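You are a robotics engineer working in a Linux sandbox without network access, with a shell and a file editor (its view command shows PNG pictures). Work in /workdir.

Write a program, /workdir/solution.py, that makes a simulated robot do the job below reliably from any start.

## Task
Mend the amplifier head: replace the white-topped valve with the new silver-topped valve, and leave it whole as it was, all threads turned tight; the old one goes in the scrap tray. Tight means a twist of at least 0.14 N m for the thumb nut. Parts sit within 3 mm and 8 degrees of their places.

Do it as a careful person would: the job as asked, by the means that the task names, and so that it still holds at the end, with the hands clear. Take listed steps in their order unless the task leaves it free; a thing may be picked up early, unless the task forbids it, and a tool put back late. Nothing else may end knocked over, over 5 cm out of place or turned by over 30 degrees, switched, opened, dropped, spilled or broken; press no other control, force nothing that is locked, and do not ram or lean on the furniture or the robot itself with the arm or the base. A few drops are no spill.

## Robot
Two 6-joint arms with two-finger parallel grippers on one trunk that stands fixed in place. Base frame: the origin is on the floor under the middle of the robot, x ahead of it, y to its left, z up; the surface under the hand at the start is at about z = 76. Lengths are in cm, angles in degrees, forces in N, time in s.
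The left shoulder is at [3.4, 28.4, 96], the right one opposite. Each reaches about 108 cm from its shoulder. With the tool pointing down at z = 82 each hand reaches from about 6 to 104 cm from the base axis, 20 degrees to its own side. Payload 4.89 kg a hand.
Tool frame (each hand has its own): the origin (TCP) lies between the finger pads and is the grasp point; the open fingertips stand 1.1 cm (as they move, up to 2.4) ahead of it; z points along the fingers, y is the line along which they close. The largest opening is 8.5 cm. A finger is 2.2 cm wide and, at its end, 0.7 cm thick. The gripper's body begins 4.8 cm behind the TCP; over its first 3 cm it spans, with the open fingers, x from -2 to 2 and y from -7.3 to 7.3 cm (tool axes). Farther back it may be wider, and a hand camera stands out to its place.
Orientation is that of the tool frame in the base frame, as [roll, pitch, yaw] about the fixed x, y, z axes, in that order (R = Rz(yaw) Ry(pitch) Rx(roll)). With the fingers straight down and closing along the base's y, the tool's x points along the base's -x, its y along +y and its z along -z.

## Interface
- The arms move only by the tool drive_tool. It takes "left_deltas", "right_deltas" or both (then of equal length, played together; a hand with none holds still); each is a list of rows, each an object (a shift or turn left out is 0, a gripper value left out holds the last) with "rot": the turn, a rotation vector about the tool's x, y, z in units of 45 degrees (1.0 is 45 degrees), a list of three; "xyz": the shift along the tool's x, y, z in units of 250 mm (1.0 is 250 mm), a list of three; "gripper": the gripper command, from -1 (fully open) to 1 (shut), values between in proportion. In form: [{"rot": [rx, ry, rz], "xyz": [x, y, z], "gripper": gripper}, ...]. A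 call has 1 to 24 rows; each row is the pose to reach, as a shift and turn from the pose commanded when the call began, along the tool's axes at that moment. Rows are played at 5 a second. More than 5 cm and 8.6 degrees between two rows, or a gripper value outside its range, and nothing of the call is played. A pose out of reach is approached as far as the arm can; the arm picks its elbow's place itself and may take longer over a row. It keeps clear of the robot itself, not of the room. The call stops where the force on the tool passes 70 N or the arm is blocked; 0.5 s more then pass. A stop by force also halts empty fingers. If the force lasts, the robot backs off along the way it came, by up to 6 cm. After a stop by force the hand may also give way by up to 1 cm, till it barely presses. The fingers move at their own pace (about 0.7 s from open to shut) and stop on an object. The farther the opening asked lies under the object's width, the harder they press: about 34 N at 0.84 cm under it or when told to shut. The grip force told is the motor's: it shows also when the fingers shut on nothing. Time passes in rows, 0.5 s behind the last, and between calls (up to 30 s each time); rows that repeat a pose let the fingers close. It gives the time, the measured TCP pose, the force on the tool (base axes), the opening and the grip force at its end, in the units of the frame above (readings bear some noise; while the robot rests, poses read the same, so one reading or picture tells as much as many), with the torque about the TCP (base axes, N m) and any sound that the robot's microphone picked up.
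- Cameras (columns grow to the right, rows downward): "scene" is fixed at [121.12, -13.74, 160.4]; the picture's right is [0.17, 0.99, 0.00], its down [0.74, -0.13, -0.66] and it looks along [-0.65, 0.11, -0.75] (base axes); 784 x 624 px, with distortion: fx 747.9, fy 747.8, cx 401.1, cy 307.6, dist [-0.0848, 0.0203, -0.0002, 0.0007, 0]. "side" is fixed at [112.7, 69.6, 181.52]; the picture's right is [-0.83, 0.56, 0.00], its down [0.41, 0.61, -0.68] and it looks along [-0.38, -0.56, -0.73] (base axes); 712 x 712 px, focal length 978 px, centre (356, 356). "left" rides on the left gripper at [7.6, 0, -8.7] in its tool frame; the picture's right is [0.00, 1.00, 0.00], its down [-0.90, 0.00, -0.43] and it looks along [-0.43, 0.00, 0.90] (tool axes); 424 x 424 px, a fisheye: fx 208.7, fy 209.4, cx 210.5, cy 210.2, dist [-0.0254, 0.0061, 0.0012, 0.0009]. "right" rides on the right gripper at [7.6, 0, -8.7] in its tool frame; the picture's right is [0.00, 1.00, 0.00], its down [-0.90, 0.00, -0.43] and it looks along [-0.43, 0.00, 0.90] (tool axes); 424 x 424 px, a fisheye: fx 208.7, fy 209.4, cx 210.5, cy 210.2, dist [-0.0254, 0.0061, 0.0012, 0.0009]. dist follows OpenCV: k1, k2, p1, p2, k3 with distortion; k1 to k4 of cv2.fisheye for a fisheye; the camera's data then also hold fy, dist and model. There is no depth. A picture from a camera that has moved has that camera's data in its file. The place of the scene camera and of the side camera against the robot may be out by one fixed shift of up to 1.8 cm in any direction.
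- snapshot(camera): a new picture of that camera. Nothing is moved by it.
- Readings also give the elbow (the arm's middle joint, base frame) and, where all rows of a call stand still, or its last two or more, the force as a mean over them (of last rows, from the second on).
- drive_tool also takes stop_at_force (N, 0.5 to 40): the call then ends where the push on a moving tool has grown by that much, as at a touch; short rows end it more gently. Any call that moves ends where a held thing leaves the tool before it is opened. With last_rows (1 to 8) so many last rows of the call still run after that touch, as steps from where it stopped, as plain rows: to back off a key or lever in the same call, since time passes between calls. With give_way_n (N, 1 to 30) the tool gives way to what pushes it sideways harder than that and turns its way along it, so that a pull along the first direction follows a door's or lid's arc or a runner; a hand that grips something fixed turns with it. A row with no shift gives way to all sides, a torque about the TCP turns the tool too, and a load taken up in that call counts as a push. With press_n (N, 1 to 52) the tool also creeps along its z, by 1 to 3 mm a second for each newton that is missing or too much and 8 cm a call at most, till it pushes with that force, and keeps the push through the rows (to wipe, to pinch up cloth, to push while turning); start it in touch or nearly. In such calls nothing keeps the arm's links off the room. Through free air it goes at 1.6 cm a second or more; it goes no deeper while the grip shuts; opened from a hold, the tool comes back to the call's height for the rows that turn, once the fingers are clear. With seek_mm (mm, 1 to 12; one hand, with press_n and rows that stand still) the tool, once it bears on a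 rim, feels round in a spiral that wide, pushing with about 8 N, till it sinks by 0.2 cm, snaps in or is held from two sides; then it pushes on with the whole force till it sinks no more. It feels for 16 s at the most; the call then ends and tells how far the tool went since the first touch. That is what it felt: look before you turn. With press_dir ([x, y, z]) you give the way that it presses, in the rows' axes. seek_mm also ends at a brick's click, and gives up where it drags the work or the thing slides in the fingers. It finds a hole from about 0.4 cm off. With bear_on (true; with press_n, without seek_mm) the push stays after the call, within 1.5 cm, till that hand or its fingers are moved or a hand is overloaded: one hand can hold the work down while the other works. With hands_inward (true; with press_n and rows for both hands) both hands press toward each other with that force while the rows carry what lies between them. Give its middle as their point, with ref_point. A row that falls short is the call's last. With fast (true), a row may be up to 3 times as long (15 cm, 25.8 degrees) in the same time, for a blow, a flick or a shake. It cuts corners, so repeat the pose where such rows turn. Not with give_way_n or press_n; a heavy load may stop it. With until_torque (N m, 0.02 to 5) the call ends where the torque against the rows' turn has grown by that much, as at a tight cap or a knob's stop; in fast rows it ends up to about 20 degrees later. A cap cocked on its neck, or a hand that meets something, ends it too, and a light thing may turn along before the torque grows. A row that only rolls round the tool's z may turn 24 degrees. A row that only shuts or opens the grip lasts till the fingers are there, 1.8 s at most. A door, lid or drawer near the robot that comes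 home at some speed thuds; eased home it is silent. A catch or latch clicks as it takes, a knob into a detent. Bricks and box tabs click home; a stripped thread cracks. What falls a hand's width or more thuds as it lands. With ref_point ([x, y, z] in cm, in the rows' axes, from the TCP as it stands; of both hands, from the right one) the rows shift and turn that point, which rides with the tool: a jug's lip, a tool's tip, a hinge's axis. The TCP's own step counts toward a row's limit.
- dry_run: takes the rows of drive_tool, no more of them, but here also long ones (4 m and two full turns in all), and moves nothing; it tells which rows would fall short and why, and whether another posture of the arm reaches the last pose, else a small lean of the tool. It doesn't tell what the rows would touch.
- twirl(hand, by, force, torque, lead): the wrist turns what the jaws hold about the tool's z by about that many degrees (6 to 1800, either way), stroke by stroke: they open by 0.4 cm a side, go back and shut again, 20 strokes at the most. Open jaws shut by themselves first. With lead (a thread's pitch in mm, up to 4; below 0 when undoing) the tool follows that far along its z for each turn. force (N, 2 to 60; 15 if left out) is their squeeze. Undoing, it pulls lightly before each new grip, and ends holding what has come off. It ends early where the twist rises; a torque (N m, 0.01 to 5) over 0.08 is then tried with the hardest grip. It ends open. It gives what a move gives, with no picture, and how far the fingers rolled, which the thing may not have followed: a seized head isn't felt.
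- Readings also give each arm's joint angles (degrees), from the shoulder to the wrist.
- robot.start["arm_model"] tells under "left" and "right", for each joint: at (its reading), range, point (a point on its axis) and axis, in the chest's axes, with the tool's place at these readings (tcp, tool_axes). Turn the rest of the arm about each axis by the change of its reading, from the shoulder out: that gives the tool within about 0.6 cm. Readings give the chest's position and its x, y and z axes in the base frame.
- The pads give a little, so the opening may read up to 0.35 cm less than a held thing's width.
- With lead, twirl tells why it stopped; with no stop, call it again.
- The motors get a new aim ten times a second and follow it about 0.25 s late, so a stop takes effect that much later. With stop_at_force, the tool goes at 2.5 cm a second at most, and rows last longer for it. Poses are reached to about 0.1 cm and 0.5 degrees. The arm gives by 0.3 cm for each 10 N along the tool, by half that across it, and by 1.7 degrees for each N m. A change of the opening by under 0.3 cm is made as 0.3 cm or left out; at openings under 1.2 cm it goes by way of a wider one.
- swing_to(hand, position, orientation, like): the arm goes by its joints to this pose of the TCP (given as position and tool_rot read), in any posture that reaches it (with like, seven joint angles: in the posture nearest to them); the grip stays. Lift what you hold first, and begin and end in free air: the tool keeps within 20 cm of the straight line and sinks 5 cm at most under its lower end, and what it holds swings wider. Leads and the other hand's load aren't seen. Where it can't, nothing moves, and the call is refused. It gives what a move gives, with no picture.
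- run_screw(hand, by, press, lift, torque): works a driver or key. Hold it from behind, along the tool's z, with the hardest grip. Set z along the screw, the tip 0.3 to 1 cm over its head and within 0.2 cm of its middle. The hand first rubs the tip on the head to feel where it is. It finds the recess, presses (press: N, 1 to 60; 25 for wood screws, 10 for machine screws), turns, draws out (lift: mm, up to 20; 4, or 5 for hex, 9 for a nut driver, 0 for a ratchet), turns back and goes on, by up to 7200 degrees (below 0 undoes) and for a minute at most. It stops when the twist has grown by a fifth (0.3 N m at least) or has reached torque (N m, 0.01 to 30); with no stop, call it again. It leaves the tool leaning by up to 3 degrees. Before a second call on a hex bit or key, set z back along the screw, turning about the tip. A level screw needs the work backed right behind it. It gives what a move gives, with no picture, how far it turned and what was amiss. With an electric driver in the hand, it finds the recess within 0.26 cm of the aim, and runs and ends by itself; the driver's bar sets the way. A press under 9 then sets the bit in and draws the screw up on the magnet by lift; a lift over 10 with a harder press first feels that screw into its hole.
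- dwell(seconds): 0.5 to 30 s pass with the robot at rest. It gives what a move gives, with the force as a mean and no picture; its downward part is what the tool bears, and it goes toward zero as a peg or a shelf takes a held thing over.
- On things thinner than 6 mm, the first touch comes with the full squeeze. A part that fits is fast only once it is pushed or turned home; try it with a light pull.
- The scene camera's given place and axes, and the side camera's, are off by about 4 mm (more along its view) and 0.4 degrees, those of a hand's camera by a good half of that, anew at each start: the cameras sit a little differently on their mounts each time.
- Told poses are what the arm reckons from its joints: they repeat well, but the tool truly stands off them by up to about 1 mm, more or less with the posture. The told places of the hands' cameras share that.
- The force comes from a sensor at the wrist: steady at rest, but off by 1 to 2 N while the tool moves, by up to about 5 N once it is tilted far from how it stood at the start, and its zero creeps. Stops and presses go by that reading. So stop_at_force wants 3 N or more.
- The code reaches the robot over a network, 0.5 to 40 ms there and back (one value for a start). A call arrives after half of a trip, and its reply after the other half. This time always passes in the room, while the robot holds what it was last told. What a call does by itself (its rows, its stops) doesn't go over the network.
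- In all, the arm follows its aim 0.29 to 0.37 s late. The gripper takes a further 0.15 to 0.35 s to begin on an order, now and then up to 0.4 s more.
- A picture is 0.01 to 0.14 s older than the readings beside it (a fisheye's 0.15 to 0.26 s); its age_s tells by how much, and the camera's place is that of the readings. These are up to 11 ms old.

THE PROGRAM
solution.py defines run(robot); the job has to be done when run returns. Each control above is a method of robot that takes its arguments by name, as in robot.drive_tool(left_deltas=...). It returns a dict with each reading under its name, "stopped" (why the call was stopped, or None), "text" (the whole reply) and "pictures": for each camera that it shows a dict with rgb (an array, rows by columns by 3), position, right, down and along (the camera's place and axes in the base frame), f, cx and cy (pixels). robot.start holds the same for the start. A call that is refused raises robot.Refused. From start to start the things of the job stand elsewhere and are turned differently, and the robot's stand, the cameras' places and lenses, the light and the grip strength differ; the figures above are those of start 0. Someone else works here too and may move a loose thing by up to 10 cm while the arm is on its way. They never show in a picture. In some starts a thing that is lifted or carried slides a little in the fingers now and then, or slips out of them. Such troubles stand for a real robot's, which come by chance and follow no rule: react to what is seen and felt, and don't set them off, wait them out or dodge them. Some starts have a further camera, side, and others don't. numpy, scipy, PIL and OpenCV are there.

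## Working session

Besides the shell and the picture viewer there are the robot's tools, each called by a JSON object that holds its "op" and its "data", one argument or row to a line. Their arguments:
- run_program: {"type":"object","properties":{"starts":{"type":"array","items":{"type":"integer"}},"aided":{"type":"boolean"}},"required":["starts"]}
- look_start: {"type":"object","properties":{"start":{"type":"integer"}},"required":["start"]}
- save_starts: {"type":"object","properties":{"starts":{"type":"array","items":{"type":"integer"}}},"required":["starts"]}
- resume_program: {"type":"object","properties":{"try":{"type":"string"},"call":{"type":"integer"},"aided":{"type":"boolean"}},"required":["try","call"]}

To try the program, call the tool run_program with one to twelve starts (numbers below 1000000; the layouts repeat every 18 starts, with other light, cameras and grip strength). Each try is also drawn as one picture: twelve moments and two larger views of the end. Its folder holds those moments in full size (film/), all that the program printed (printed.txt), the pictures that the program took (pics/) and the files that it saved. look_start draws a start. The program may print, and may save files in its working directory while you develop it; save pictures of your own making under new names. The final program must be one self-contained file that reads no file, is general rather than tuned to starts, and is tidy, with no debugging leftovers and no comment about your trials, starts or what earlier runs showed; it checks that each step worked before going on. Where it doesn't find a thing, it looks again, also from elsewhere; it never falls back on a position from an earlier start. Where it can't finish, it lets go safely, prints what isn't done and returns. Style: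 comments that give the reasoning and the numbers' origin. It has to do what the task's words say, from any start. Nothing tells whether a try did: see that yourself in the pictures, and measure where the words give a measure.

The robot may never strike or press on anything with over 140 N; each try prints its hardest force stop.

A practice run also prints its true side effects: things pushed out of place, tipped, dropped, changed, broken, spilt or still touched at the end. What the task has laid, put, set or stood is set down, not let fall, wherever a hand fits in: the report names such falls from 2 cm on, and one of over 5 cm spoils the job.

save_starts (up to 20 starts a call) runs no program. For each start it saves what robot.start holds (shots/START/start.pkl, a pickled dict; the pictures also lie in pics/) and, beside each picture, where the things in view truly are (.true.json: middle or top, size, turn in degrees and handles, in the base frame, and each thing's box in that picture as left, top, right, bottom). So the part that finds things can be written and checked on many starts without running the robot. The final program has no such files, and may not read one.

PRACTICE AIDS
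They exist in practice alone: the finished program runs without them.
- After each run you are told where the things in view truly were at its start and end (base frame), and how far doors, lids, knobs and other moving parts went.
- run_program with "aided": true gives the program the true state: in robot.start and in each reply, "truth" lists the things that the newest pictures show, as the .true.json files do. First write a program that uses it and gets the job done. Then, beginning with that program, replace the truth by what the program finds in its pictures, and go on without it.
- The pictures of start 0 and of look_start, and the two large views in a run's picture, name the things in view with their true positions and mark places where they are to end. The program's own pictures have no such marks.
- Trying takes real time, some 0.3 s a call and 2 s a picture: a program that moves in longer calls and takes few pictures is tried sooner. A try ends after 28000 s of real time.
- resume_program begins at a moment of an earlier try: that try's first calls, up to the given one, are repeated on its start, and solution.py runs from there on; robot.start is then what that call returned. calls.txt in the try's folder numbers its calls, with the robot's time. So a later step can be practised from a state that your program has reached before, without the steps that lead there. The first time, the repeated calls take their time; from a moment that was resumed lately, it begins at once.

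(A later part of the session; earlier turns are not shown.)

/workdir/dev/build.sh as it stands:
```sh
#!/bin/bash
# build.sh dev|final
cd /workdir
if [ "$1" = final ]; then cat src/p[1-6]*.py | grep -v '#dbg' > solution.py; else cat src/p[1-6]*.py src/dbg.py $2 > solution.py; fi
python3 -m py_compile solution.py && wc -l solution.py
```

```bash
cd /workdir && sed -n 1101,1656p solution.py
```

```text
            way = [pose.at(height) for pose, height in zip(way, heights)]
            if heights.max() + toll < least and all(hand.reaches(pose, spare) for pose in way):
                best, least = way, heights.max() + toll
        return best

    def holds(self, name, thing, leans, turns=None, spare=0.3):
        """The holds that can be had on a thing: by lean, then by hand, then the roomiest and least twisted.

        A shape's later grips are second choices.
        """
        turns = turns or range(0, 360, min(thing.shape.period or 45, 180))
        for lean, hand in itertools.product(leans, sorted(self.hands, key=lambda hand: gap(hand.base, thing.place))):
            rated = []
            for (rank, (x, z, width)), turned in itertools.product(enumerate(thing.shape.grips), turns):
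                facing = thing if thing.shape.period else replace(thing, yaw=thing.yaw + turned)
                pads = Pose(facing.point([x, 0, z]), thing.yaw + turned, lean)
                pose = hand.unwound(pads.back(fingertip(width) - PAD))
                hold = Hold(hand, name, facing, pose, width)
                if (leeway := self.leeway(hold, pose, spare)) > spare / 2:
                    rated.append((0.2 * rank - leeway, abs(hand.wrist(pose)[3]), hold))
            yield from (hold for *_, hold in sorted(rated, key=lambda entry: entry[:2]))

    def plan(self, holds, goal):
        """The first of the holds that leads to the goal, with the pose there; None if none does."""
        for hold in holds:
            ways = (way + [pose] for pose in goal(hold) if (way := self.route(hold, hold.pose, pose, 0.3)))
            for way in itertools.islice(ways, 4):
                if self.use(hold.hand).can_carry(hold.pose, way):
                    return hold, way[-1]
        return None

    def roomiest(self, hold, poses):
        """Those of the poses that the hand can work at, the roomiest and least turned first."""
        rated = sorted(((self.leeway(hold, pose), pose) for pose in poses),
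                       key=lambda pair: (-pair[0], abs(pair[1].yaw - hold.pose.yaw)))
        return [pose for leeway, pose in rated if leeway > 0.15]

    def in_place_of(self, hold, target):
        """The poses that make the held thing lie like a target: the same way round, unless it is round."""
        if hold.thing.shape is not target.shape:
            return []
        if target.shape.period:
            turns = [target.yaw - hold.thing.yaw]
        else:
            turns = target.yaw - hold.pose.yaw + np.arange(0, 360, 45)
        return self.roomiest(hold, [hold.onto(target.place, turned) for turned in turns])

    def on_bench(self, near, tipped=0.0, suits=lambda thing: True, cramped=False):
        """The goal of a free spot near a place; between the amp and the bench's edge only if room is short."""
        margin, forward, within = (1.0, 14.0, 40.0) if cramped else (2.0, 4.0, 20.0)

        def goal(hold):
            room = self.room(hold.name)
            spots = self.bench.points[::3, ::3][room[::3, ::3] > margin + 1.0]
            spots = spots[(spots - self.amp.place) @ heading(self.amp.yaw + 90) < forward]
            # A thing that is stood up has to stay in reach of an upright hand.
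            spots = [spot for spot in spots if gap(spot, near) < within
                     and not (tipped and hold.hand.overreach(Pose(at_height(spot, TRAVEL_HEIGHT))) > 0)]
            for spot in sorted(spots, key=lambda spot: gap(spot, near)):
                for turned in sorted(range(-180, 180, 30), key=abs):
                    pose = hold.onto(spot, turned, tipped)
                    if (room[self.bench.index(hold.load(pose))].min() > margin
                            and self.leeway(hold, pose, 1.0) >= margin / 2 - 0.1
                            and self.off_clutter(hold, pose, room) and suits(hold.at(pose).thing)):
                        yield pose
        return goal

    # ---- doing

    def sighted(self, hold):
        """The hold, set right by a last look from just short of its thing, which may have been moved."""
        thing = hold.thing
        sign = SIGNS[hold.name][LOOKS_LIKE.get(thing.shape, thing.shape)]
        seen = fit([hold.hand.look()], thing, sign.colour, self.screens(hold.name, thing.place[2]), 1.5)
        twist = wrap(seen.yaw - thing.yaw, min(thing.shape.period, 180)) if thing.shape.period else 0.0
        if seen.score > 0.85 * sign.least and gap(seen.place, thing.place) < 1.2 and abs(twist) < 15:
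            place = seen.place + turn('z', twist) @ (hold.pose.place - thing.place)
            return hold.at(Pose(place, hold.pose.yaw + twist, hold.pose.lean))
        # From some sides a nut only mirrors the amp. It will do that it has just been found anew.
        if sign.colour is is_brass and self.misses > 1:
            return hold
        raise Lost(f'the {hold.name} is not where it was')

    def take(self, hold):
        """Grip a thing. Returns the hold that was really had."""
        hand, seated = self.use(hold.hand), hold.thing.seated
        self.misses += 1
        # Leaning back, the camera would see a loose thing too much from its side.
        hover = replace(hold.pose, lean=hold.pose.lean if seated else max(hold.pose.lean, 0.0)).back(6)
        while clearance(*hand.balls(hover, WIDE_OPEN), self.others(hold.name)) < 0.5:
            hover = hover.back(1)
        hand.travel(hand.drawn_in(hover))
        if not seated:
            hold = self.sighted(hold)
        hand.move(hand.drawn_in(hold.pose.back(5)), hold.opening)
        hand.open(hold.opening)
        hand.true_up()
        try:
            # A touch in the last half centimetre only means that it lies on a tray's floor or the like.
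            if hand.feel(hold.pose, force=6.0, step=0.4) and np.linalg.norm(hand.place - hold.pose.place) > 0.5:
                raise Lost('the fingers met something on their way down')
            hand.grasp(hold.width)
        except Lost:
            hand.release(hold.opening)
            raise
        self.misses = 0
        return hold

    def carry(self, hold, goal):
        """Take the held thing to just over a goal, no higher than needed: if it slips, it then falls least."""
        hand = hold.hand
        self.things.pop(hold.name, None)
        way = self.route(hold, hand.pose, goal)
        if way is None:
            raise Lost(f'there is no way to carry the {hold.name} by this grip')
        rise = way[0].place[2] - hand.pose.place[2]
        try:
            hand.move(hand.pose.toward(way[0], 1.5 / max(rise, 1.5)), step=0.4)       # slowly out of its seat
            hand.move(way[0])
            hand.glide(way[1:])
        finally:
            self.last_seen[hold.name] = hold.at(hand.pose).thing

    def set_down(self, hold, pose, choosy=True):
        """Lower the held thing till it rests, at about a pose, and let go."""
        hand = hold.hand
        hand.feel(pose.at(min(hand.pose.place[2], pose.place[2] + 3.5)), force=6.0, step=0.5)
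        if not hand.feel(pose.shifted(-UP * 3.0), force=3.5):     # it may have been gripped lower than was meant
            raise Trouble(f'there is nothing to set the {hold.name} on')
        early = hand.place[2] - pose.place[2]
        if choosy and early > 1.8:                   # the spot is taken, or the thing has swung in the fingers
            self.bare &= self.bench.cover([hold.load(pose)]) == 0
            return self.set_aside(replace(hold, sag=early))
        hand.release(hold.opening)
        if pose.lean == hold.pose.lean:              # one that was tipped has to be looked at anew
            self.things[hold.name] = hold.at(pose).thing

    def shift(self, hold, pose):
        self.carry(hold, pose)
        self.set_down(hold, pose)

    def set_aside(self, hold):
        """Put a thing that will not go in back on the bench, for a new grip."""
        goals = (self.on_bench(hold.thing.place, cramped=cramped) for cramped in (False, True))
        pose = next((pose for goal in goals for pose in goal(hold) if self.route(hold, hold.hand.pose, pose)), None)
        if pose is None:
            raise Trouble(f'there is no room for the {hold.name}')
        self.carry(hold, pose)
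        self.set_down(hold, pose, choosy=False)

    def forget(self, name):
        """A thing is not where it was thought to be: free the hand, and look for it when it is next wanted."""
        if name in self.things:
            self.last_seen[name] = self.things.pop(name)
        for hand in self.hands:
            hand.let_go()

    def bring(self, name, goal, put, leans=LEANS, prepare=lambda: None):
        """Take a thing to a goal, where put(hold, pose) does the rest. Begin anew whenever it is lost."""
        for _ in range(24):
            try:
                if name not in self.things:
                    self.find(name)
                prepare()
                thing = self.things[name]
                if self.misses > 1:
                    self.nudge(name)
                elif move := self.plan(self.holds(name, thing, leans), goal):
                    hold = self.take(move[0])
                    self.carry(hold, move[1])
                    return put(hold, move[1])
                else:
                    self.rearrange(name, goal, leans)
            except Again as trouble:
                if isinstance(trouble, Lost):
                    self.forget(name)
        raise Trouble(f'the {name} could not be put in its place')

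    def rearrange(self, name, goal, leans):
        """No hold leads to the goal: right the thing, or lay it where the next hold can be had."""
        thing, room = self.things[name], self.room(name)
        heads = thing.shape.heads
        finer = None if thing.shape.period else range(0, 360, 15)        # a round thing may be taken from any side

        def handy(laid):
            holds = self.holds(name, laid, [SLANT] if heads else leans, heads, spare=1.5)
            return any(self.off_clutter(hold, hold.pose, room) and (heads or goal(hold)) for hold in holds)

        for cramped in (False, True):
            righted = self.on_bench(thing.place, tipped=-2 * SLANT, cramped=cramped)
            handier = self.on_bench(thing.place, suits=handy, cramped=cramped)
            move = (heads and self.plan(self.holds(name, thing, [SLANT], heads), righted)
                    or self.plan(self.holds(name, thing, (*LEANS, SLANT), finer), handier))
            if move:
                return self.shift(self.take(move[0]), move[1])
        return self.slide_holder_from(name) or self.lift_cage_from(name) or self.nudge(name)

    def lift_cage_from(self, name):
        """If a thing has rolled up to the cage where that waits on the bench, put the cage farther off."""
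        thing, cage = self.things[name], self.things.get('cage')
        if name == 'cage' or cage is None or cage.seated or cage.distance(thing.points).min() > 4.0:
            return False
        farther = self.on_bench(cage.place, suits=lambda moved: moved.distance(thing.points).min() > 7.0, cramped=True)
        self.bring('cage', farther, self.set_down)
        self.forget(name)
        return True

    def slide_holder_from(self, name):
        """If no finger fits between a thing and the holder, slide the holder a little away."""
        thing, holder = self.things[name], self.things.get('holder')
        if holder is None or holder.distance(thing.points).min() > 2.0:
            return False
        aside = heading(thing.yaw + 90)
        shift = 2.0 * aside * np.sign((holder.place - thing.place) @ aside)
        holds = [hold for hold in self.holds('holder', holder, [0])
                 if self.leeway(hold, hold.pose.shifted(shift)) > 0.15]
        if not holds:
            return False
        hold = self.take(holds[0])
        hold.hand.feel(hold.pose.shifted(shift), force=8.0)
        self.things['holder'] = hold.at(hold.hand.pose).thing
        hold.hand.release(hold.opening)
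        self.forget(name)
        return True

    def nudge(self, name):
        """Push a thing that cannot be gripped as it lies out into the open, where it comes to rest flat."""
        thing, room, others = self.things[name], self.room(name), self.others(name)
        hand = self.use(self.nearer_hand(thing.place))
        arm = hand.wrist(Pose(thing.place))[0]
        size = np.ptp(thing.points, axis=0)
        pushes = []
        ways = map(heading, thing.yaw + np.arange(0, 360, 45))
        for way, share, lean in itertools.product(ways, (0.45, 0.7), (0, 20, -20)):
            behind = thing.place + way * ((thing.points - thing.place) @ way).min() + UP * share * size[2]
            yaw = arm + wrap(bearing(way) + 90 - arm, 180)               # a finger's flat side ahead
            touch, push = Pose(behind, yaw, lean).back(fingertip(0)), (1.0 + 0.6 * size.max()) * way
            start, end = touch.shifted(-3.0 * way), touch.shifted(push)
            if all(hand.reaches(pose) and clearance(*hand.balls(pose, 0.0), others) > 0.3
                   for pose in hand.line(start, end, 1.0)):
                space = room[self.bench.index(thing.points + push)].clip(0, 5)
                pushes.append((space.min() + space.mean() - share - abs(lean) / 40, start, end))
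        if thing.seated or not pushes:
            raise Trouble(f'the {name} lies where the fingers do not fit')
        _, start, end = max(pushes, key=lambda rated: rated[0])
        hand.travel(start.at(max(TRAVEL_HEIGHT, thing.top + 5.0)), 0.0)
        if not hand.feel(start, step=0.5):
            hand.feel(end, force=6.0, step=0.5)
            hand.move(hand.pose.toward(start, 0.2))
        self.misses = 0
        self.forget(name)


# ------------------------------------------------------------------------------------------ job

NUT_GRIP = 2.55           # the TCP over a gripped nut's foot
LEAD_IN = 0.57            # a loose nut sinks so far onto its stud before the thread takes it
ON_TIPS = 0.7             # the cage's lid meets the studs' tips about 1.3 cm over its seat
TIGHT = 0.22              # N m; half as much again as the task's 0.14
HOME = 29.0               # N; the task's firmest push fits take 30
LAYING_LEAN = 60.0        # the most that the hand can lean and stay clear of the bench


class Job(Handling):

    def __init__(self, robot):
        super().__init__(robot)
        self.nut_height = {}      # by hand: how the tight nut and the seated cage felt at first
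        self.cage_height = {}
        self.socket_end = None    # the end of the amp (-1 or 1) whose valve is to be swapped

    def feel_height(self, hand, z, opening, yaw=0.0):
        """Rest the fingertips, one each side of the hand's stud, on what is near height z; returns the TCP's height."""
        pose = hand.unwound(Pose(at_height(hand.stud, z + fingertip(opening)), yaw))
        self.use(hand).travel(pose.shifted(UP * 2.0), opening, height=self.low_road(hand, pose))
        hand.open(opening)
        if not hand.feel(pose.shifted(-UP * 0.8), step=0.15):
            return -np.inf
        hand.press(4)
        return hand.place[2]

    @staticmethod
    def low_road(hand, pose):
        """The height for the way to a pose: no need to go up if the hand is over it already."""
        return TRAVEL_HEIGHT if gap(hand.pose.place, pose.place) > 1 else pose.place[2] + 2.0

    # ---- the nuts

    def find(self, name):
        """A nut that is found over a stud has fallen onto it: feel how far."""
        thing = super().find(name)
        for hand in self.nut_height:
            if thing.shape is NUT and gap(thing.place, hand.stud) < 0.7:
                high = self.feel_height(hand, NUT_TOP + LEAD_IN, 1.3) - self.nut_height[hand]
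                if high > -np.inf:
                    thing = self.things[name] = Thing(NUT, hand.stud + UP * high, seated=True)
        return thing

    def spin(self, hand, strokes, way):
        """Run a loose nut along its thread in long light strokes; way is 1 to undo and -1 to do up.

        The light grip slips before it could strain the thread. It ends early where the nut resists.
        """
        arm = hand.wrist(hand.pose)[0]
        for _ in range(strokes):
            start = Pose(at_height(hand.stud, hand.pose.place[2]), arm - 150 * way)
            hand.open(3.2)
            hand.move(replace(start, yaw=hand.pose.yaw))
            hand.follow(hand.line(hand.pose, start, 1.0, roll_step=22))
            hand.play([start] * 2, 2 * NUT_RADIUS - 0.3)
            end = replace(start, yaw=arm + 150 * way).shifted(UP * way * THREAD_PITCH_MM / 10 * 300 / 360)
            stopped = hand.follow(hand.line(start, end, 1.0, roll_step=22), until_torque=0.08)
            if stopped and 'left the tool' not in stopped:       # so light a grip can pass for none
                break

    def grip_nut_at(self, hand, foot):
        """Bring the open fingers round the nut on the hand's stud, whose foot is at this height."""
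        pose = Pose(at_height(hand.stud, foot + NUT_GRIP), hand.pose.yaw)
        hand.open(3.6)
        hand.move(pose.shifted(UP * 0.5))
        hand.true_up()
        hand.move(pose)

    def nut_off(self, hand):
        self.nut_height[hand] = self.feel_height(hand, NUT_TOP, 1.3)
        if self.nut_height[hand] == -np.inf:
            raise Trouble(f'the {hand.name} nut is not felt where it was seen')
        hand.move(hand.pose.shifted(UP * 1.0))
        self.grip_nut_at(hand, CAGE_TOP)
        hand.twirl(-120)
        self.spin(hand, 6, 1)             # five turns of the six that it takes; twirl feels the end
        self.take_nut_off(hand)

    def take_nut_off(self, hand):
        """Undo the nut between the fingers and lay it on the transformer beside it, a short way from its stud."""
        if not any('come off' in hand.twirl(-900)[0] for _ in range(4)):
            raise Trouble(f'the {hand.name} nut does not come off')
        name, transformer = f'{hand.name} nut', self.things[f'{hand.name} transformer']
        shelf = Thing(NUT, at_height(transformer.place, transformer.top), self.amp.yaw)

        def goal(hold):
            return self.in_place_of(hold, shelf)

        hold = Hold(hand, name, Thing(NUT, hand.place - UP * NUT_GRIP), replace(hand.pose, lean=0.0), 2 * NUT_RADIUS)
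        try:
            hand.grasp(hold.width)
            if not (move := self.plan([hold], goal)):
                raise Trouble(f'there is no way to put the {name} down')
            self.shift(*move)
        except Lost:
            self.forget(name)
            self.bring(name, goal, self.set_down, [0])

    def nut_on(self, hand):
        on_tip = Thing(NUT, at_height(hand.stud, STUD_TOP))
        self.bring(f'{hand.name} nut', lambda hold: self.in_place_of(hold, on_tip) if hold.hand is hand else [],
                   self.screw_down, [0])

    def screw_down(self, hold, on_tip):
        hand = hold.hand
        hand.true_up()
        hand.feel(on_tip.shifted(-UP * 1.2), step=0.15)
        if hand.place[2] > on_tip.place[2] - LEAD_IN + 0.2:
            hand.press(6, seek_mm=4)
        if hand.place[2] < on_tip.place[2] - LEAD_IN - 0.4:      # it has dropped right down to the cage
            self.set_aside(replace(hold, thing=replace(hold.thing, shape=NUT_UPSIDE_DOWN)))
            raise Again('the nut is upside down, and the thread does not take it')
        self.grip_nut_at(hand, STUD_TOP - LEAD_IN)
        hand.twirl(280, torque=TIGHT)
        if hand.width < hold.width:
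            raise Lost('the nut has not stayed on its stud')
        self.spin(hand, 5, -1)
        # It is tight when a fresh stroke meets the torque at once, and straight when it is as low as it was.
        tries = (hand.twirl(900, torque=TIGHT) for _ in range(6))
        tight = any('torque' in why and rolled < 30 for why, rolled in tries)
        hand.open(3.6)
        hand.move(hand.pose.shifted(UP * 2.5))
        high = self.feel_height(hand, NUT_TOP, 1.3) - self.nut_height[hand]
        hand.move(hand.pose.shifted(UP * 1.0))
        if high == -np.inf:
            raise Lost('the nut has not stayed on its stud')
        if not tight or high > 0.15:
            self.grip_nut_at(hand, CAGE_TOP + high)
            self.take_nut_off(hand)
            raise Again('the nut did not run down its thread')
        self.things[hold.name] = Thing(NUT, hand.stud)

    # ---- the cage

    def feel_cage(self, hand):
        return self.feel_height(hand, CAGE_TOP, 3.0, self.amp.yaw)

    def cage_off(self):
        for hand in self.hands:
            self.cage_height[hand] = self.feel_cage(hand)
        self.things['old valve'], self.things['kept valve'] = (self.socket(self.right, end) for end in (-1, 1))
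        self.park_cage()

    def park_cage(self):
        behind = self.amp.point([0, -11, 0])
        roomy = self.plan(self.holds('cage', self.things['cage'], LEANS), self.on_bench(behind))
        self.bring('cage', self.on_bench(behind, cramped=not roomy), self.set_down)

    def cage_on(self):
        self.bring('cage', lambda hold: self.in_place_of(hold, self.cage_seat(hold.hand)), self.seat_cage,
                   prepare=self.keep_valves_home)

    def seat_cage(self, hold, seat):
        hand = hold.hand
        if not hand.feel(seat.shifted(UP * 3.0), step=0.5):
            hand.true_up()
            hand.feel(seat.shifted(-UP * 2.0), step=0.15)
            if hand.place[2] > seat.place[2] + ON_TIPS:
                hand.press(10, seek_mm=5)
        if hand.place[2] > seat.place[2] + ON_TIPS:
            self.set_aside(hold)
            raise Again('the cage does not go down over the valves and the studs')
        hand.release(hold.opening)
        self.things['cage'] = self.cage_seat(hand)
        if not any(all([self.cage_is_down(other) for other in self.hands]) for _ in range(3)):
            raise Lost('the cage does not sit down')
        if self.valve_popped():
            raise Lost('a valve has come loose under the cage')

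    def cage_is_down(self, hand):
        """Whether the cage is down at this hand's stud. If it rides on the stud's shoulder, rub it about."""
        high = self.feel_cage(hand) - self.cage_height[hand]
        if 0.1 < high < ON_TIPS:
            star = [hand.pose.shifted(0.3 * heading(155 * k)) for k in range(7) for _ in range(3)]
            hand.press(5, star + [hand.pose] * 3)
        return abs(high) <= 0.1

    # ---- the swap

    def socket(self, hand, end):
        """A valve seated at one end of the amp, as a hand reckons it."""
        seat = self.cage_seat(hand)
        foot = at_height(seat.point([end * SOCKET_OFFSET, 0, 0]), VALVE_TOP - VALVE_LENGTH)
        return replace(seat, shape=STANDING_VALVE, place=foot)

    def find_white_top(self):
        hand = self.nearer_hand(self.amp.place)
        for yaw in (0, 30, -30):
            view = self.look_at(self.amp.place, yaw, TRAVEL_HEIGHT)
            white = {end: whiteness(view, self.socket(hand, end)) for end in (-1, 1)}
            if max(white.values()) > 2 * min(white.values()):
                return max(white, key=white.get)
        raise Trouble('neither valve shows a white top')

    def old_valve_out(self):
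        self.socket_end = self.find_white_top()
        hand = self.nearer_hand(self.find('tray').place)
        self.things['old valve'] = self.socket(hand, self.socket_end)
        self.things['kept valve'] = self.socket(hand, -self.socket_end)
        # Taken with the hand leaning back, it lies nearly flat once the hand leans forward.
        self.bring('old valve', self.into_tray, self.lay_in_tray, sorted(LEANS))

    def into_tray(self, hold):
        tipped = LAYING_LEAN - hold.pose.lean if hold.thing.shape is STANDING_VALVE else 0.0
        spot = at_height(self.things['tray'].place, TRAY_FLOOR)
        return self.roomiest(hold, [hold.onto(spot, turned, tipped) for turned in range(0, 360, 15)])

    def lay_in_tray(self, hold, pose):
        tray, view = self.things['tray'], hold.hand.look()
        # Has it been moved? Often only a corner shows, which would also fit a quarter turn round.
        seen = match_outline([view], tray, is_yellow, 12.0, np.arange(-30, 31, 5), 0.2, self.screens('tray', TABLE))
        if seen.score > 0.7 * SIGNS['tray'][TRAY].least and gap(seen.place, tray.place) > 2.0:
            self.things['tray'] = seen
            pose = next(iter(self.into_tray(hold)), pose)
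            self.carry(hold, pose)
        self.set_down(hold, pose)
        self.things.pop('old valve', None)
        view = self.look_at(self.things['tray'].place)
        if filled_area(view, self.things['tray']) < 8.0:     # a valve covers 20 cm2, but its glass mirrors the tray
            raise Lost('the old valve is not in the tray')

    def socket_of(self, name, hand):
        return self.socket(hand, self.socket_end if name == 'new valve' else -self.socket_end)

    def valve_in(self, name):
        self.bring(name, lambda hold: self.in_place_of(hold, self.socket_of(name, hold.hand)), self.push_home)

    def push_home(self, hold, seat):
        hand = hold.hand
        hand.move(seat.shifted(UP * 3.0))
        hand.true_up()
        snaps = hand.heard.count('snap')
        hand.feel(seat.shifted(-UP * 0.8), step=0.15)
        for _ in range(2):
            if hand.place[2] > seat.place[2] + 0.5:  # its pins are on the socket's rim
                hand.press(10, seek_mm=5)
            hand.press(HOME, [hand.pose] * 10)
            if hand.heard.count('snap') > snaps:
                break
        else:
            self.set_aside(hold)
            raise Again('the valve does not snap in')
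        hand.move(hand.pose.shifted(UP * 0.05))
        hand.release(hold.opening)
        self.things[hold.name] = self.socket_of(hold.name, hand)

    def valve_popped(self):
        """A valve pops as it leaves its seat, and snaps as it goes home."""
        return sum(hand.heard.count('pop') - hand.heard.count('snap') for hand in self.hands) > 0

    def keep_valves_home(self):
        """A knock has loosened a valve, but which? Press on each with the shut fingertips."""
        if not self.valve_popped():
            return
        if self.things['cage'].place[2] > TABLE + 1.0:
            self.park_cage()
        hand = self.nearer_hand(self.amp.place)
        for name in ('new valve', 'kept valve'):
            top = Pose(at_height(self.socket_of(name, hand).place, VALVE_TOP + fingertip(0)))
            self.use(hand).travel(top.shifted(UP * 2.5), 0.0)
            if hand.feel(top.shifted(-UP * 0.6)):
                hand.press(HOME, [hand.pose] * 10)
                hand.move(top.shifted(UP * 2.5))
            else:
                self.forget(name)
                self.valve_in(name)
        self.right.heard = self.left.heard = ''

    # ---- all of it

    def steps(self):
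        return [('find the amplifier', self.survey),
                ('find the new valve', lambda: self.find('new valve')),
                ('undo the left nut', lambda: self.nut_off(self.left)),
                ('undo the right nut', lambda: self.nut_off(self.right)),
                ('take the cage off', self.cage_off),
                ('put the old valve in the scrap tray', self.old_valve_out),
                ('push the new valve home', lambda: self.valve_in('new valve')),
                ('put the cage on', self.cage_on),
                ('tighten the left nut', lambda: self.nut_on(self.left)),
                ('tighten the right nut', lambda: self.nut_on(self.right))]

    def stand_back(self):
        """Clear the hands. One that cannot set its load down stays where it is rather than drop it."""
        for hand in self.hands:
            with contextlib.suppress(Trouble, hand.robot.Refused):
                hand.let_go()
                hand.travel(hand.rest)


def run(robot):
    job = Job(robot)
    steps = job.steps()
    try:
        while steps:
            steps[0][1]()
            del steps[0]
        print('Done: the new valve is home, the old one is in the tray, and both nuts are tight.')
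    except (Trouble, robot.Refused) as trouble:
        print(f'Stopped because {trouble}. Not done: {"; ".join(words for words, _ in steps)}.')
    job.stand_back()
```

```bash
cd /workdir && sed -i 's|# From some sides a nut only mirrors the amp. It will do that it has just been found anew.|# From some sides a nut only mirrors the amp. After two misses it is enough that it was just found anew.|' src/p5_handling.py && dev/build.sh final && cp solution.py /tmp/final2.py && rm -rf /tmp/src_final2 && cp -r src /tmp/src_final2 && awk 'length>120' solution.py | wc -l; grep -nE "open\(['\"]|pickle|imwrite|truth|np\.save|print\(" solution.py; python3 -m pyflakes solution.py 2>&1 | head; md5sum solution.py
```

```text
1656 solution.py
0
1653:        print('Done: the new valve is home, the old one is in the tray, and both nuts are tight.')
1655:        print(f'Stopped because {trouble}. Not done: {"; ".join(words for words, _ in steps)}.')
python3.13: No module named pyflakes
e5ebf05d7ea44e68b41c9a7dc5fd4e0d  solution.py
```

{"op": "run_program", "data": {
  "starts": [155,156,157,158,160,161,162,163,164,165,166,167]
}}

```text
start 155: the program ran to its end; ended at 1105 s after 423 calls; force stops 0; side effects: none; picture: runs/066_start155/film.png
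truly, at the start (base frame, cm): valve cage middle [83.5, -5.0, 85.0], turned -90.0 degrees; silver-topped valve middle [83.5, -2.8, 84.2], turned -90.0 degrees; silver-topped valve middle [75.3, 17.6, 77.5], turned -165.0 degrees; thumb nut middle [83.5, 0.4, 89.5], turned -90.0 degrees; thumb nut middle [83.5, -10.4, 89.5], turned -90.0 degrees; white-topped valve middle [83.5, -7.2, 84.2], turned -90.0 degrees; scrap top [88.7, -31.6, 76.4], turned -81.0 degrees
truly, at the end (base frame, cm): valve cage middle [83.5, -5.0, 85.0], turned -90.0 degrees; silver-topped valve middle [83.5, -2.8, 84.2], turned -90.0 degrees; silver-topped valve middle [83.5, -7.2, 84.2], turned -14.0 degrees; thumb nut middle [83.5, 0.4, 89.5], turned -66.0 degrees; thumb nut middle [83.5, -10.4, 89.5], turned -63.0 degrees; white-topped valve middle [87.8, -32.9, 77.9], turned -177.0 degrees; scrap top [88.7, -31.6, 76.4], turned -81.0 degrees
truly, parts that move: polisher switch turns from -24 (shut) to 24 (open) degrees: -24 at the start, -24 to -24 on the way, -24 at the end
Done: the new valve is home, the old one is in the tray, and both nuts are tight.

start 156: the program ran to its end; ended at 1041 s after 418 calls; force stops 0; side effects: none; picture: runs/066_start156/film.png
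truly, at the start (base frame, cm): valve cage middle [68.5, 10.0, 85.0], turned -90.0 degrees; silver-topped valve middle [68.5, 12.2, 84.2], turned -90.0 degrees; silver-topped valve middle [70.5, 42.0, 77.6], turned 136.0 degrees; thumb nut middle [68.5, 15.4, 89.5], turned -90.0 degrees; thumb nut middle [68.5, 4.6, 89.5], turned -90.0 degrees; white-topped valve middle [68.5, 7.8, 84.2], turned -90.0 degrees; scrap top [62.7, -17.8, 76.4], turned -62.0 degrees; scrap tray middle [62.7, -17.8, 77.4], turned -62.0 degrees; amp head middle [67.8, 10.0, 83.1], turned -90.0 degrees
truly, at the end (base frame, cm): valve cage middle [68.6, 9.9, 85.0], turned -90.0 degrees; silver-topped valve middle [68.5, 12.2, 84.2], turned -90.0 degrees; silver-topped valve middle [68.5, 7.8, 84.2], turned -165.0 degrees; thumb nut middle [68.5, 15.4, 89.5], turned -53.0 degrees; thumb nut middle [68.5, 4.6, 89.5], turned -111.0 degrees; white-topped valve middle [62.2, -18.4, 77.9], turned -143.0 degrees; scrap top [62.7, -17.8, 76.4], turned -62.0 degrees; valve holder middle [69.0, 33.5, 77.0], turned -90.0 degrees
Done: the new valve is home, the old one is in the tray, and both nuts are tight.

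start 157: the program ran to its end; ended at 1065 s after 440 calls; force stops 0; side effects: none; picture: runs/066_start157/film.png
truly, at the start (base frame, cm): valve cage middle [68.5, 5.0, 85.0], turned -90.0 degrees; silver-topped valve middle [68.5, 7.2, 84.2], turned -90.0 degrees; silver-topped valve middle [64.1, 37.6, 77.6], turned 127.0 degrees; thumb nut middle [68.5, 10.4, 89.5], turned -90.0 degrees; thumb nut middle [68.5, -0.4, 89.5], turned -90.0 degrees; white-topped valve middle [68.5, 2.8, 84.2], turned -90.0 degrees; scrap top [64.7, -19.4, 76.4], turned -60.0 degrees; scrap tray middle [64.7, -19.4, 77.4], turned -60.0 degrees; amp head middle [67.8, 5.0, 83.1], turned -90.0 degrees; cross screwdriver middle [85.0, -21.0, 77.5], turned -82.0 degrees; valve holder middle [68.5, 28.4, 77.0], turned -85.0 degrees; flat screwdriver middle [90.5, -21.0, 77.5], turned -86.0 degrees; sanding block middle [87.0, 2.0, 77.3], turned -20.0 degrees
truly, at the end (base frame, cm): valve cage middle [68.5, 4.9, 85.0], turned -90.0 degrees; silver-topped valve middle [68.5, 7.2, 84.2], turned -90.0 degrees; silver-topped valve middle [68.5, 2.8, 84.2], turned -14.0 degrees; thumb nut middle [68.5, 10.4, 89.5], turned -54.0 degrees; thumb nut middle [68.5, -0.4, 89.5], turned -97.0 degrees; white-topped valve middle [64.9, -19.8, 78.0], turned -29.0 degrees; scrap top [64.7, -19.4, 76.4], turned -60.0 degrees; valve holder middle [68.5, 28.4, 77.0], turned -85.0 degrees
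Done: the new valve is home, the old one is in the tray, and both nuts are tight.

start 158: the program ran to its end; ended at 1070 s after 444 calls; force stops 0; side effects: none; picture: runs/066_start158/film.png
truly, at the start (base frame, cm): valve cage middle [83.5, 0.0, 85.0], turned -90.0 degrees; silver-topped valve middle [83.5, 2.2, 84.2], turned -90.0 degrees; silver-topped valve middle [85.0, 30.1, 77.6], turned 66.0 degrees; thumb nut middle [83.5, 5.4, 89.5], turned -90.0 degrees; thumb nut middle [83.5, -5.4, 89.5], turned -90.0 degrees; white-topped valve middle [83.5, -2.2, 84.2], turned -90.0 degrees; scrap top [79.6, -27.9, 76.4], turned -80.0 degrees
truly, at the end (base frame, cm): valve cage middle [83.5, 0.0, 85.0], turned -90.0 degrees; silver-topped valve middle [83.5, 2.2, 84.2], turned -90.0 degrees; silver-topped valve middle [83.5, -2.2, 84.2], turned -31.0 degrees; thumb nut middle [83.5, 5.4, 89.5], turned -142.0 degrees; thumb nut middle [83.5, -5.4, 89.5], turned 161.0 degrees; white-topped valve middle [79.4, -28.7, 78.0], turned -156.0 degrees; scrap top [79.6, -27.9, 76.4], turned -80.0 degrees
Done: the new valve is home, the old one is in the tray, and both nuts are tight.

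start 160: the program ran to its end; ended at 1129 s after 444 calls; force stops 0; side effects: none; picture: runs/066_start160/film.png
truly, at the start (base frame, cm): valve cage middle [73.5, -5.0, 85.0], turned -90.0 degrees; silver-topped valve middle [73.5, -2.8, 84.2], turned -90.0 degrees; silver-topped valve middle [63.8, 13.2, 77.5], turned -135.0 degrees; thumb nut middle [73.5, 0.4, 89.5], turned -90.0 degrees; thumb nut middle [73.5, -10.4, 89.5], turned -90.0 degrees; white-topped valve middle [73.5, -7.2, 84.2], turned -90.0 degrees; scrap top [66.1, -31.6, 76.4], turned -120.0 degrees; scrap tray middle [66.1, -31.6, 77.4], turned -120.0 degrees
truly, at the end (base frame, cm): valve cage middle [73.4, -5.0, 85.0], turned -90.0 degrees; silver-topped valve middle [73.5, -2.8, 84.2], turned -90.0 degrees; silver-topped valve middle [73.5, -7.2, 84.2], turned 74.0 degrees; thumb nut middle [73.5, 0.4, 89.5], turned -71.0 degrees; thumb nut middle [73.5, -10.4, 89.5], turned -127.0 degrees; white-topped valve middle [65.9, -31.9, 78.0], turned -172.0 degrees; scrap top [66.1, -31.6, 76.4], turned -120.0 degrees; scrap tray middle [66.1, -31.6, 77.4], turned -120.0 degrees
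Done: the new valve is home, the old one is in the tray, and both nuts are tight.

start 161: the program ran to its end; ended at 1001 s after 414 calls; force stops 0; side effects: none; picture: runs/066_start161/film.png
truly, at the start (base frame, cm): valve cage middle [63.5, -5.0, 85.0], turned -90.0 degrees; silver-topped valve middle [63.5, -2.8, 84.2], turned -90.0 degrees; silver-topped valve middle [63.2, 25.4, 77.6], turned -51.0 degrees; thumb nut middle [63.5, 0.4, 89.5], turned -90.0 degrees; thumb nut middle [63.5, -10.4, 89.5], turned -90.0 degrees; white-topped valve middle [63.5, -7.2, 84.2], turned -90.0 degrees; scrap top [66.3, -33.7, 76.4], turned -77.0 degrees; valve holder middle [64.0, 18.5, 77.0], turned -90.0 degrees; scrap tray middle [66.3, -33.7, 77.4], turned -77.0 degrees; amp head middle [62.8, -5.0, 83.1], turned -90.0 degrees; buffing cloth middle [85.3, 32.8, 76.3], its own corners [[74.6, 42.4, 76.3], [75.4, 22.7, 76.3], [95.3, 23.5, 76.3], [94.5, 43.2, 76.3]], 100% lying open
truly, at the end (base frame, cm): valve cage middle [63.4, -5.0, 85.0], turned -90.0 degrees; silver-topped valve middle [63.5, -2.8, 84.2], turned -90.0 degrees; silver-topped valve middle [63.5, -7.2, 84.2], turned -79.0 degrees; thumb nut middle [63.5, 0.4, 89.5], turned -140.0 degrees; thumb nut middle [63.5, -10.4, 89.5], turned -108.0 degrees; white-topped valve middle [66.3, -34.0, 78.0], turned -152.0 degrees; scrap top [66.3, -33.7, 76.4], turned -77.0 degrees; scrap tray middle [66.3, -33.7, 77.4], turned -77.0 degrees
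truly, parts that move: amp volume knob turns from 0 (shut) to 300 (open) degrees: 0 at the start, 0 to 0 on the way, 0 at the end
Done: the new valve is home, the old one is in the tray, and both nuts are tight.

start 162: the program ran to its end; ended at 1105 s after 449 calls; force stops 0; side effects: none; picture: runs/066_start162/film.png
truly, at the start (base frame, cm): valve cage middle [73.5, 0.0, 85.0], turned -90.0 degrees; silver-topped valve middle [73.5, 2.2, 84.2], turned -90.0 degrees; silver-topped valve middle [75.7, 27.7, 77.5], turned -65.0 degrees; thumb nut middle [73.5, 5.4, 89.5], turned -90.0 degrees; thumb nut middle [73.5, -5.4, 89.5], turned -90.0 degrees; white-topped valve middle [73.5, -2.2, 84.2], turned -90.0 degrees; scrap top [73.6, -27.0, 76.4], turned -98.0 degrees; valve holder middle [74.7, 22.4, 77.0], turned -80.0 degrees; scrap tray middle [73.6, -27.0, 77.4], turned -98.0 degrees; amp head middle [72.8, 0.0, 83.1], turned -90.0 degrees
truly, at the end (base frame, cm): valve cage middle [73.5, 0.0, 85.0], turned -90.0 degrees; silver-topped valve middle [73.5, 2.2, 84.2], turned -90.0 degrees; silver-topped valve middle [73.5, -2.2, 84.2], turned -127.0 degrees; thumb nut middle [73.5, 5.4, 89.5], turned -3.0 degrees; thumb nut middle [73.5, -5.4, 89.5], turned 174.0 degrees; white-topped valve middle [73.3, -27.0, 78.0], turned -168.0 degrees; scrap top [73.6, -27.0, 76.4], turned -98.0 degrees
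Done: the new valve is home, the old one is in the tray, and both nuts are tight.

start 163: the program ran to its end; ended at 1096 s after 429 calls; force stops 0; side effects: none; picture: runs/066_start163/film.png
truly, at the start (base frame, cm): valve cage middle [83.5, 5.0, 85.0], turned -90.0 degrees; silver-topped valve middle [83.5, 7.2, 84.2], turned -90.0 degrees; silver-topped valve middle [70.3, 24.6, 77.6], turned -163.0 degrees; thumb nut middle [83.5, 10.4, 89.5], turned -90.0 degrees; thumb nut middle [83.5, -0.4, 89.5], turned -90.0 degrees; white-topped valve middle [83.5, 2.8, 84.2], turned -90.0 degrees; scrap top [83.7, -19.8, 76.4], turned -55.0 degrees
truly, at the end (base frame, cm): valve cage middle [83.5, 4.9, 85.0], turned -90.0 degrees; silver-topped valve middle [83.5, 7.2, 84.2], turned -90.0 degrees; silver-topped valve middle [83.5, 2.8, 84.2], turned -36.0 degrees; thumb nut middle [83.5, 10.4, 89.5], turned -61.0 degrees; thumb nut middle [83.5, -0.4, 89.5], turned -120.0 degrees; white-topped valve middle [83.1, -20.6, 77.9], turned -159.0 degrees; scrap top [83.7, -19.8, 76.4], turned -55.0 degrees
Done: the new valve is home, the old one is in the tray, and both nuts are tight.

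start 164: the program ran to its end; ended at 1086 s after 430 calls; force stops 0; side effects: none; picture: runs/066_start164/film.png
truly, at the start (base frame, cm): valve cage middle [78.5, -5.0, 85.0], turned -90.0 degrees; silver-topped valve middle [78.5, -2.8, 84.2], turned -90.0 degrees; silver-topped valve middle [73.7, 17.5, 77.5], turned -52.0 degrees; thumb nut middle [78.5, 0.4, 89.5], turned -90.0 degrees; thumb nut middle [78.5, -10.4, 89.5], turned -90.0 degrees; white-topped valve middle [78.5, -7.2, 84.2], turned -90.0 degrees; scrap top [79.1, -32.6, 76.4], turned -128.0 degrees; valve holder middle [67.4, 20.8, 77.0], turned -76.0 degrees
truly, at the end (base frame, cm): valve cage middle [78.4, -4.9, 85.0], turned -90.0 degrees; silver-topped valve middle [78.5, -2.8, 84.2], turned -90.0 degrees; silver-topped valve middle [78.5, -7.2, 84.2], turned -29.0 degrees; thumb nut middle [78.5, 0.4, 89.5], turned -50.0 degrees; thumb nut middle [78.5, -10.4, 89.5], turned 156.0 degrees; white-topped valve middle [79.7, -33.4, 77.9], turned -35.0 degrees; scrap top [79.1, -32.6, 76.4], turned -128.0 degrees
Done: the new valve is home, the old one is in the tray, and both nuts are tight.

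start 165: the program ran to its end; ended at 1072 s after 414 calls; force stops 0; side effects: none; picture: runs/066_start165/film.png
truly, at the start (base frame, cm): valve cage middle [68.5, -5.0, 85.0], turned -90.0 degrees; silver-topped valve middle [68.5, -2.8, 84.2], turned -90.0 degrees; silver-topped valve middle [69.5, 27.1, 77.6], turned 137.0 degrees; thumb nut middle [68.5, 0.4, 89.5], turned -90.0 degrees; thumb nut middle [68.5, -10.4, 89.5], turned -90.0 degrees; white-topped valve middle [68.5, -7.2, 84.2], turned -90.0 degrees; scrap top [71.0, -32.4, 76.4], turned -73.0 degrees; valve holder middle [69.0, 18.5, 77.0], turned -90.0 degrees; amp head middle [67.8, -5.0, 83.1], turned -90.0 degrees; scrap tray middle [71.0, -32.4, 77.4], turned -73.0 degrees
truly, at the end (base frame, cm): valve cage middle [68.5, -5.0, 85.0], turned -90.0 degrees; silver-topped valve middle [68.5, -2.8, 84.2], turned -90.0 degrees; silver-topped valve middle [68.5, -7.2, 84.2], turned -4.0 degrees; thumb nut middle [68.5, 0.4, 89.5], turned -4.0 degrees; thumb nut middle [68.5, -10.4, 89.5], turned -124.0 degrees; white-topped valve middle [71.2, -32.8, 78.0], turned -110.0 degrees; scrap top [71.0, -32.4, 76.4], turned -73.0 degrees; scrap tray middle [71.0, -32.4, 77.4], turned -73.0 degrees
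Done: the new valve is home, the old one is in the tray, and both nuts are tight.

start 166: the program ran to its end; ended at 1176 s after 459 calls; force stops 0; side effects: none; picture: runs/066_start166/film.png
truly, at the start (base frame, cm): valve cage middle [53.5, 0.0, 85.0], turned -90.0 degrees; silver-topped valve middle [53.5, 2.2, 84.2], turned -90.0 degrees; silver-topped valve middle [58.0, 30.4, 77.6], turned -127.0 degrees; thumb nut middle [53.5, 5.4, 89.5], turned -90.0 degrees; thumb nut middle [53.5, -5.4, 89.5], turned -90.0 degrees; white-topped valve middle [53.5, -2.2, 84.2], turned -90.0 degrees; scrap top [48.2, -28.1, 76.4], turned -63.0 degrees; valve holder middle [54.0, 23.5, 77.0], turned -90.0 degrees; amp head middle [52.8, 0.0, 83.1], turned -90.0 degrees; scrap tray middle [48.2, -28.1, 77.4], turned -63.0 degrees; cross screwdriver middle [70.0, -26.0, 77.5], turned -82.0 degrees
truly, at the end (base frame, cm): valve cage middle [53.5, 0.0, 85.0], turned -90.0 degrees; silver-topped valve middle [53.5, 2.2, 84.2], turned -90.0 degrees; silver-topped valve middle [53.5, -2.2, 84.2], turned -130.0 degrees; thumb nut middle [53.5, 5.4, 89.5], turned -103.0 degrees; thumb nut middle [53.5, -5.4, 89.5], turned -117.0 degrees; white-topped valve middle [49.3, -28.2, 77.9], turned 24.0 degrees; scrap top [48.2, -28.1, 76.4], turned -63.0 degrees; scrap tray middle [48.2, -28.1, 77.4], turned -63.0 degrees; valve holder middle [54.0, 23.5, 77.0], turned -90.0 degrees; guitar pick middle [68.1, 60.8, 76.1], turned 60.0 degrees; buffing cloth middle [75.3, 37.8, 76.3], its own corners [[64.6, 47.4, 76.3], [65.4, 27.8, 76.3], [85.3, 28.5, 76.3], [84.5, 48.2, 76.3]], 100% lying open; cross screwdriver middle [70.0, -26.0, 77.5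], turned -82.0 degrees
Done: the new valve is home, the old one is in the tray, and both nuts are tight.

start 167: the program ran to its end; ended at 1135 s after 453 calls; force stops 0; side effects: none; picture: runs/066_start167/film.png
truly, at the start (base frame, cm): valve cage middle [73.5, 0.0, 85.0], turned -90.0 degrees; silver-topped valve middle [73.5, 2.2, 84.2], turned -90.0 degrees; silver-topped valve middle [74.0, 32.5, 77.5], turned -36.0 degrees; thumb nut middle [73.5, 5.4, 89.5], turned -90.0 degrees; thumb nut middle [73.5, -5.4, 89.5], turned -90.0 degrees; white-topped valve middle [73.5, -2.2, 84.2], turned -90.0 degrees; scrap top [66.3, -24.6, 76.4], turned -115.0 degrees; scrap tray middle [66.3, -24.6, 77.4], turned -115.0 degrees; valve holder middle [74.0, 23.5, 77.0], turned -90.0 degrees; amp head middle [72.8, 0.0, 83.1], turned -90.0 degrees
truly, at the end (base frame, cm): valve cage middle [73.5, -0.1, 85.0], turned -90.0 degrees; silver-topped valve middle [73.5, 2.2, 84.2], turned -90.0 degrees; silver-topped valve middle [73.5, -2.2, 84.2], turned -41.0 degrees; thumb nut middle [73.5, 5.4, 89.5], turned -51.0 degrees; thumb nut middle [73.5, -5.4, 89.5], turned 163.0 degrees; white-topped valve middle [65.5, -24.7, 77.9], turned 157.0 degrees; scrap top [66.3, -24.6, 76.4], turned -115.0 degrees; scrap tray middle [66.3, -24.6, 77.4], turned -115.0 degrees
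Done: the new valve is home, the old one is in the tray, and both nuts are tight.
```

```bash
cd /workdir && ls runs/066_start155 runs/066_start155/film | head -40; head -5 runs/066_start155/calls.txt | cut -c1-300; for d in runs/066_start*; do echo "$d: lines $(wc -l < $d/calls.txt) thud $(grep -ci thud $d/calls.txt) left $(grep -ci 'left the tool' $d/calls.txt) snapshots $(grep -c snapshot $d/calls.txt) twirl $(grep -c twirl $d/calls.txt)"; done
```

```text
runs/066_start155:
calls.txt
film
film.png
pics
printed.txt
solution.py

runs/066_start155/film:
00_0s.png
01_37s.png
02_62s.png
03_111s.png
04_152s.png
05_242s.png
06_304s.png
07_453s.png
08_563s.png
09_783s.png
10_936s.png
11_1105s.png
1 2.4 s drive_tool
2 5.2 s drive_tool
3 6.3 s drive_tool
4 6.3 s snapshot
5 8.3 s drive_tool
runs/066_start155: lines 423 thud 0 left 0 snapshots 33 twirl 10
runs/066_start156: lines 418 thud 0 left 0 snapshots 33 twirl 10
runs/066_start157: lines 440 thud 0 left 0 snapshots 37 twirl 10
runs/066_start158: lines 444 thud 0 left 0 snapshots 34 twirl 10
runs/066_start160: lines 444 thud 0 left 0 snapshots 34 twirl 10
runs/066_start161: lines 414 thud 0 left 0 snapshots 33 twirl 10
runs/066_start162: lines 449 thud 0 left 0 snapshots 37 twirl 10
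runs/066_start163: lines 429 thud 0 left 0 snapshots 34 twirl 10
runs/066_start164: lines 430 thud 0 left 0 snapshots 34 twirl 10
runs/066_start165: lines 414 thud 0 left 0 snapshots 33 twirl 10
runs/066_start166: lines 459 thud 0 left 0 snapshots 38 twirl 11
runs/066_start167: lines 453 thud 0 left 0 snapshots 34 twirl 10
```

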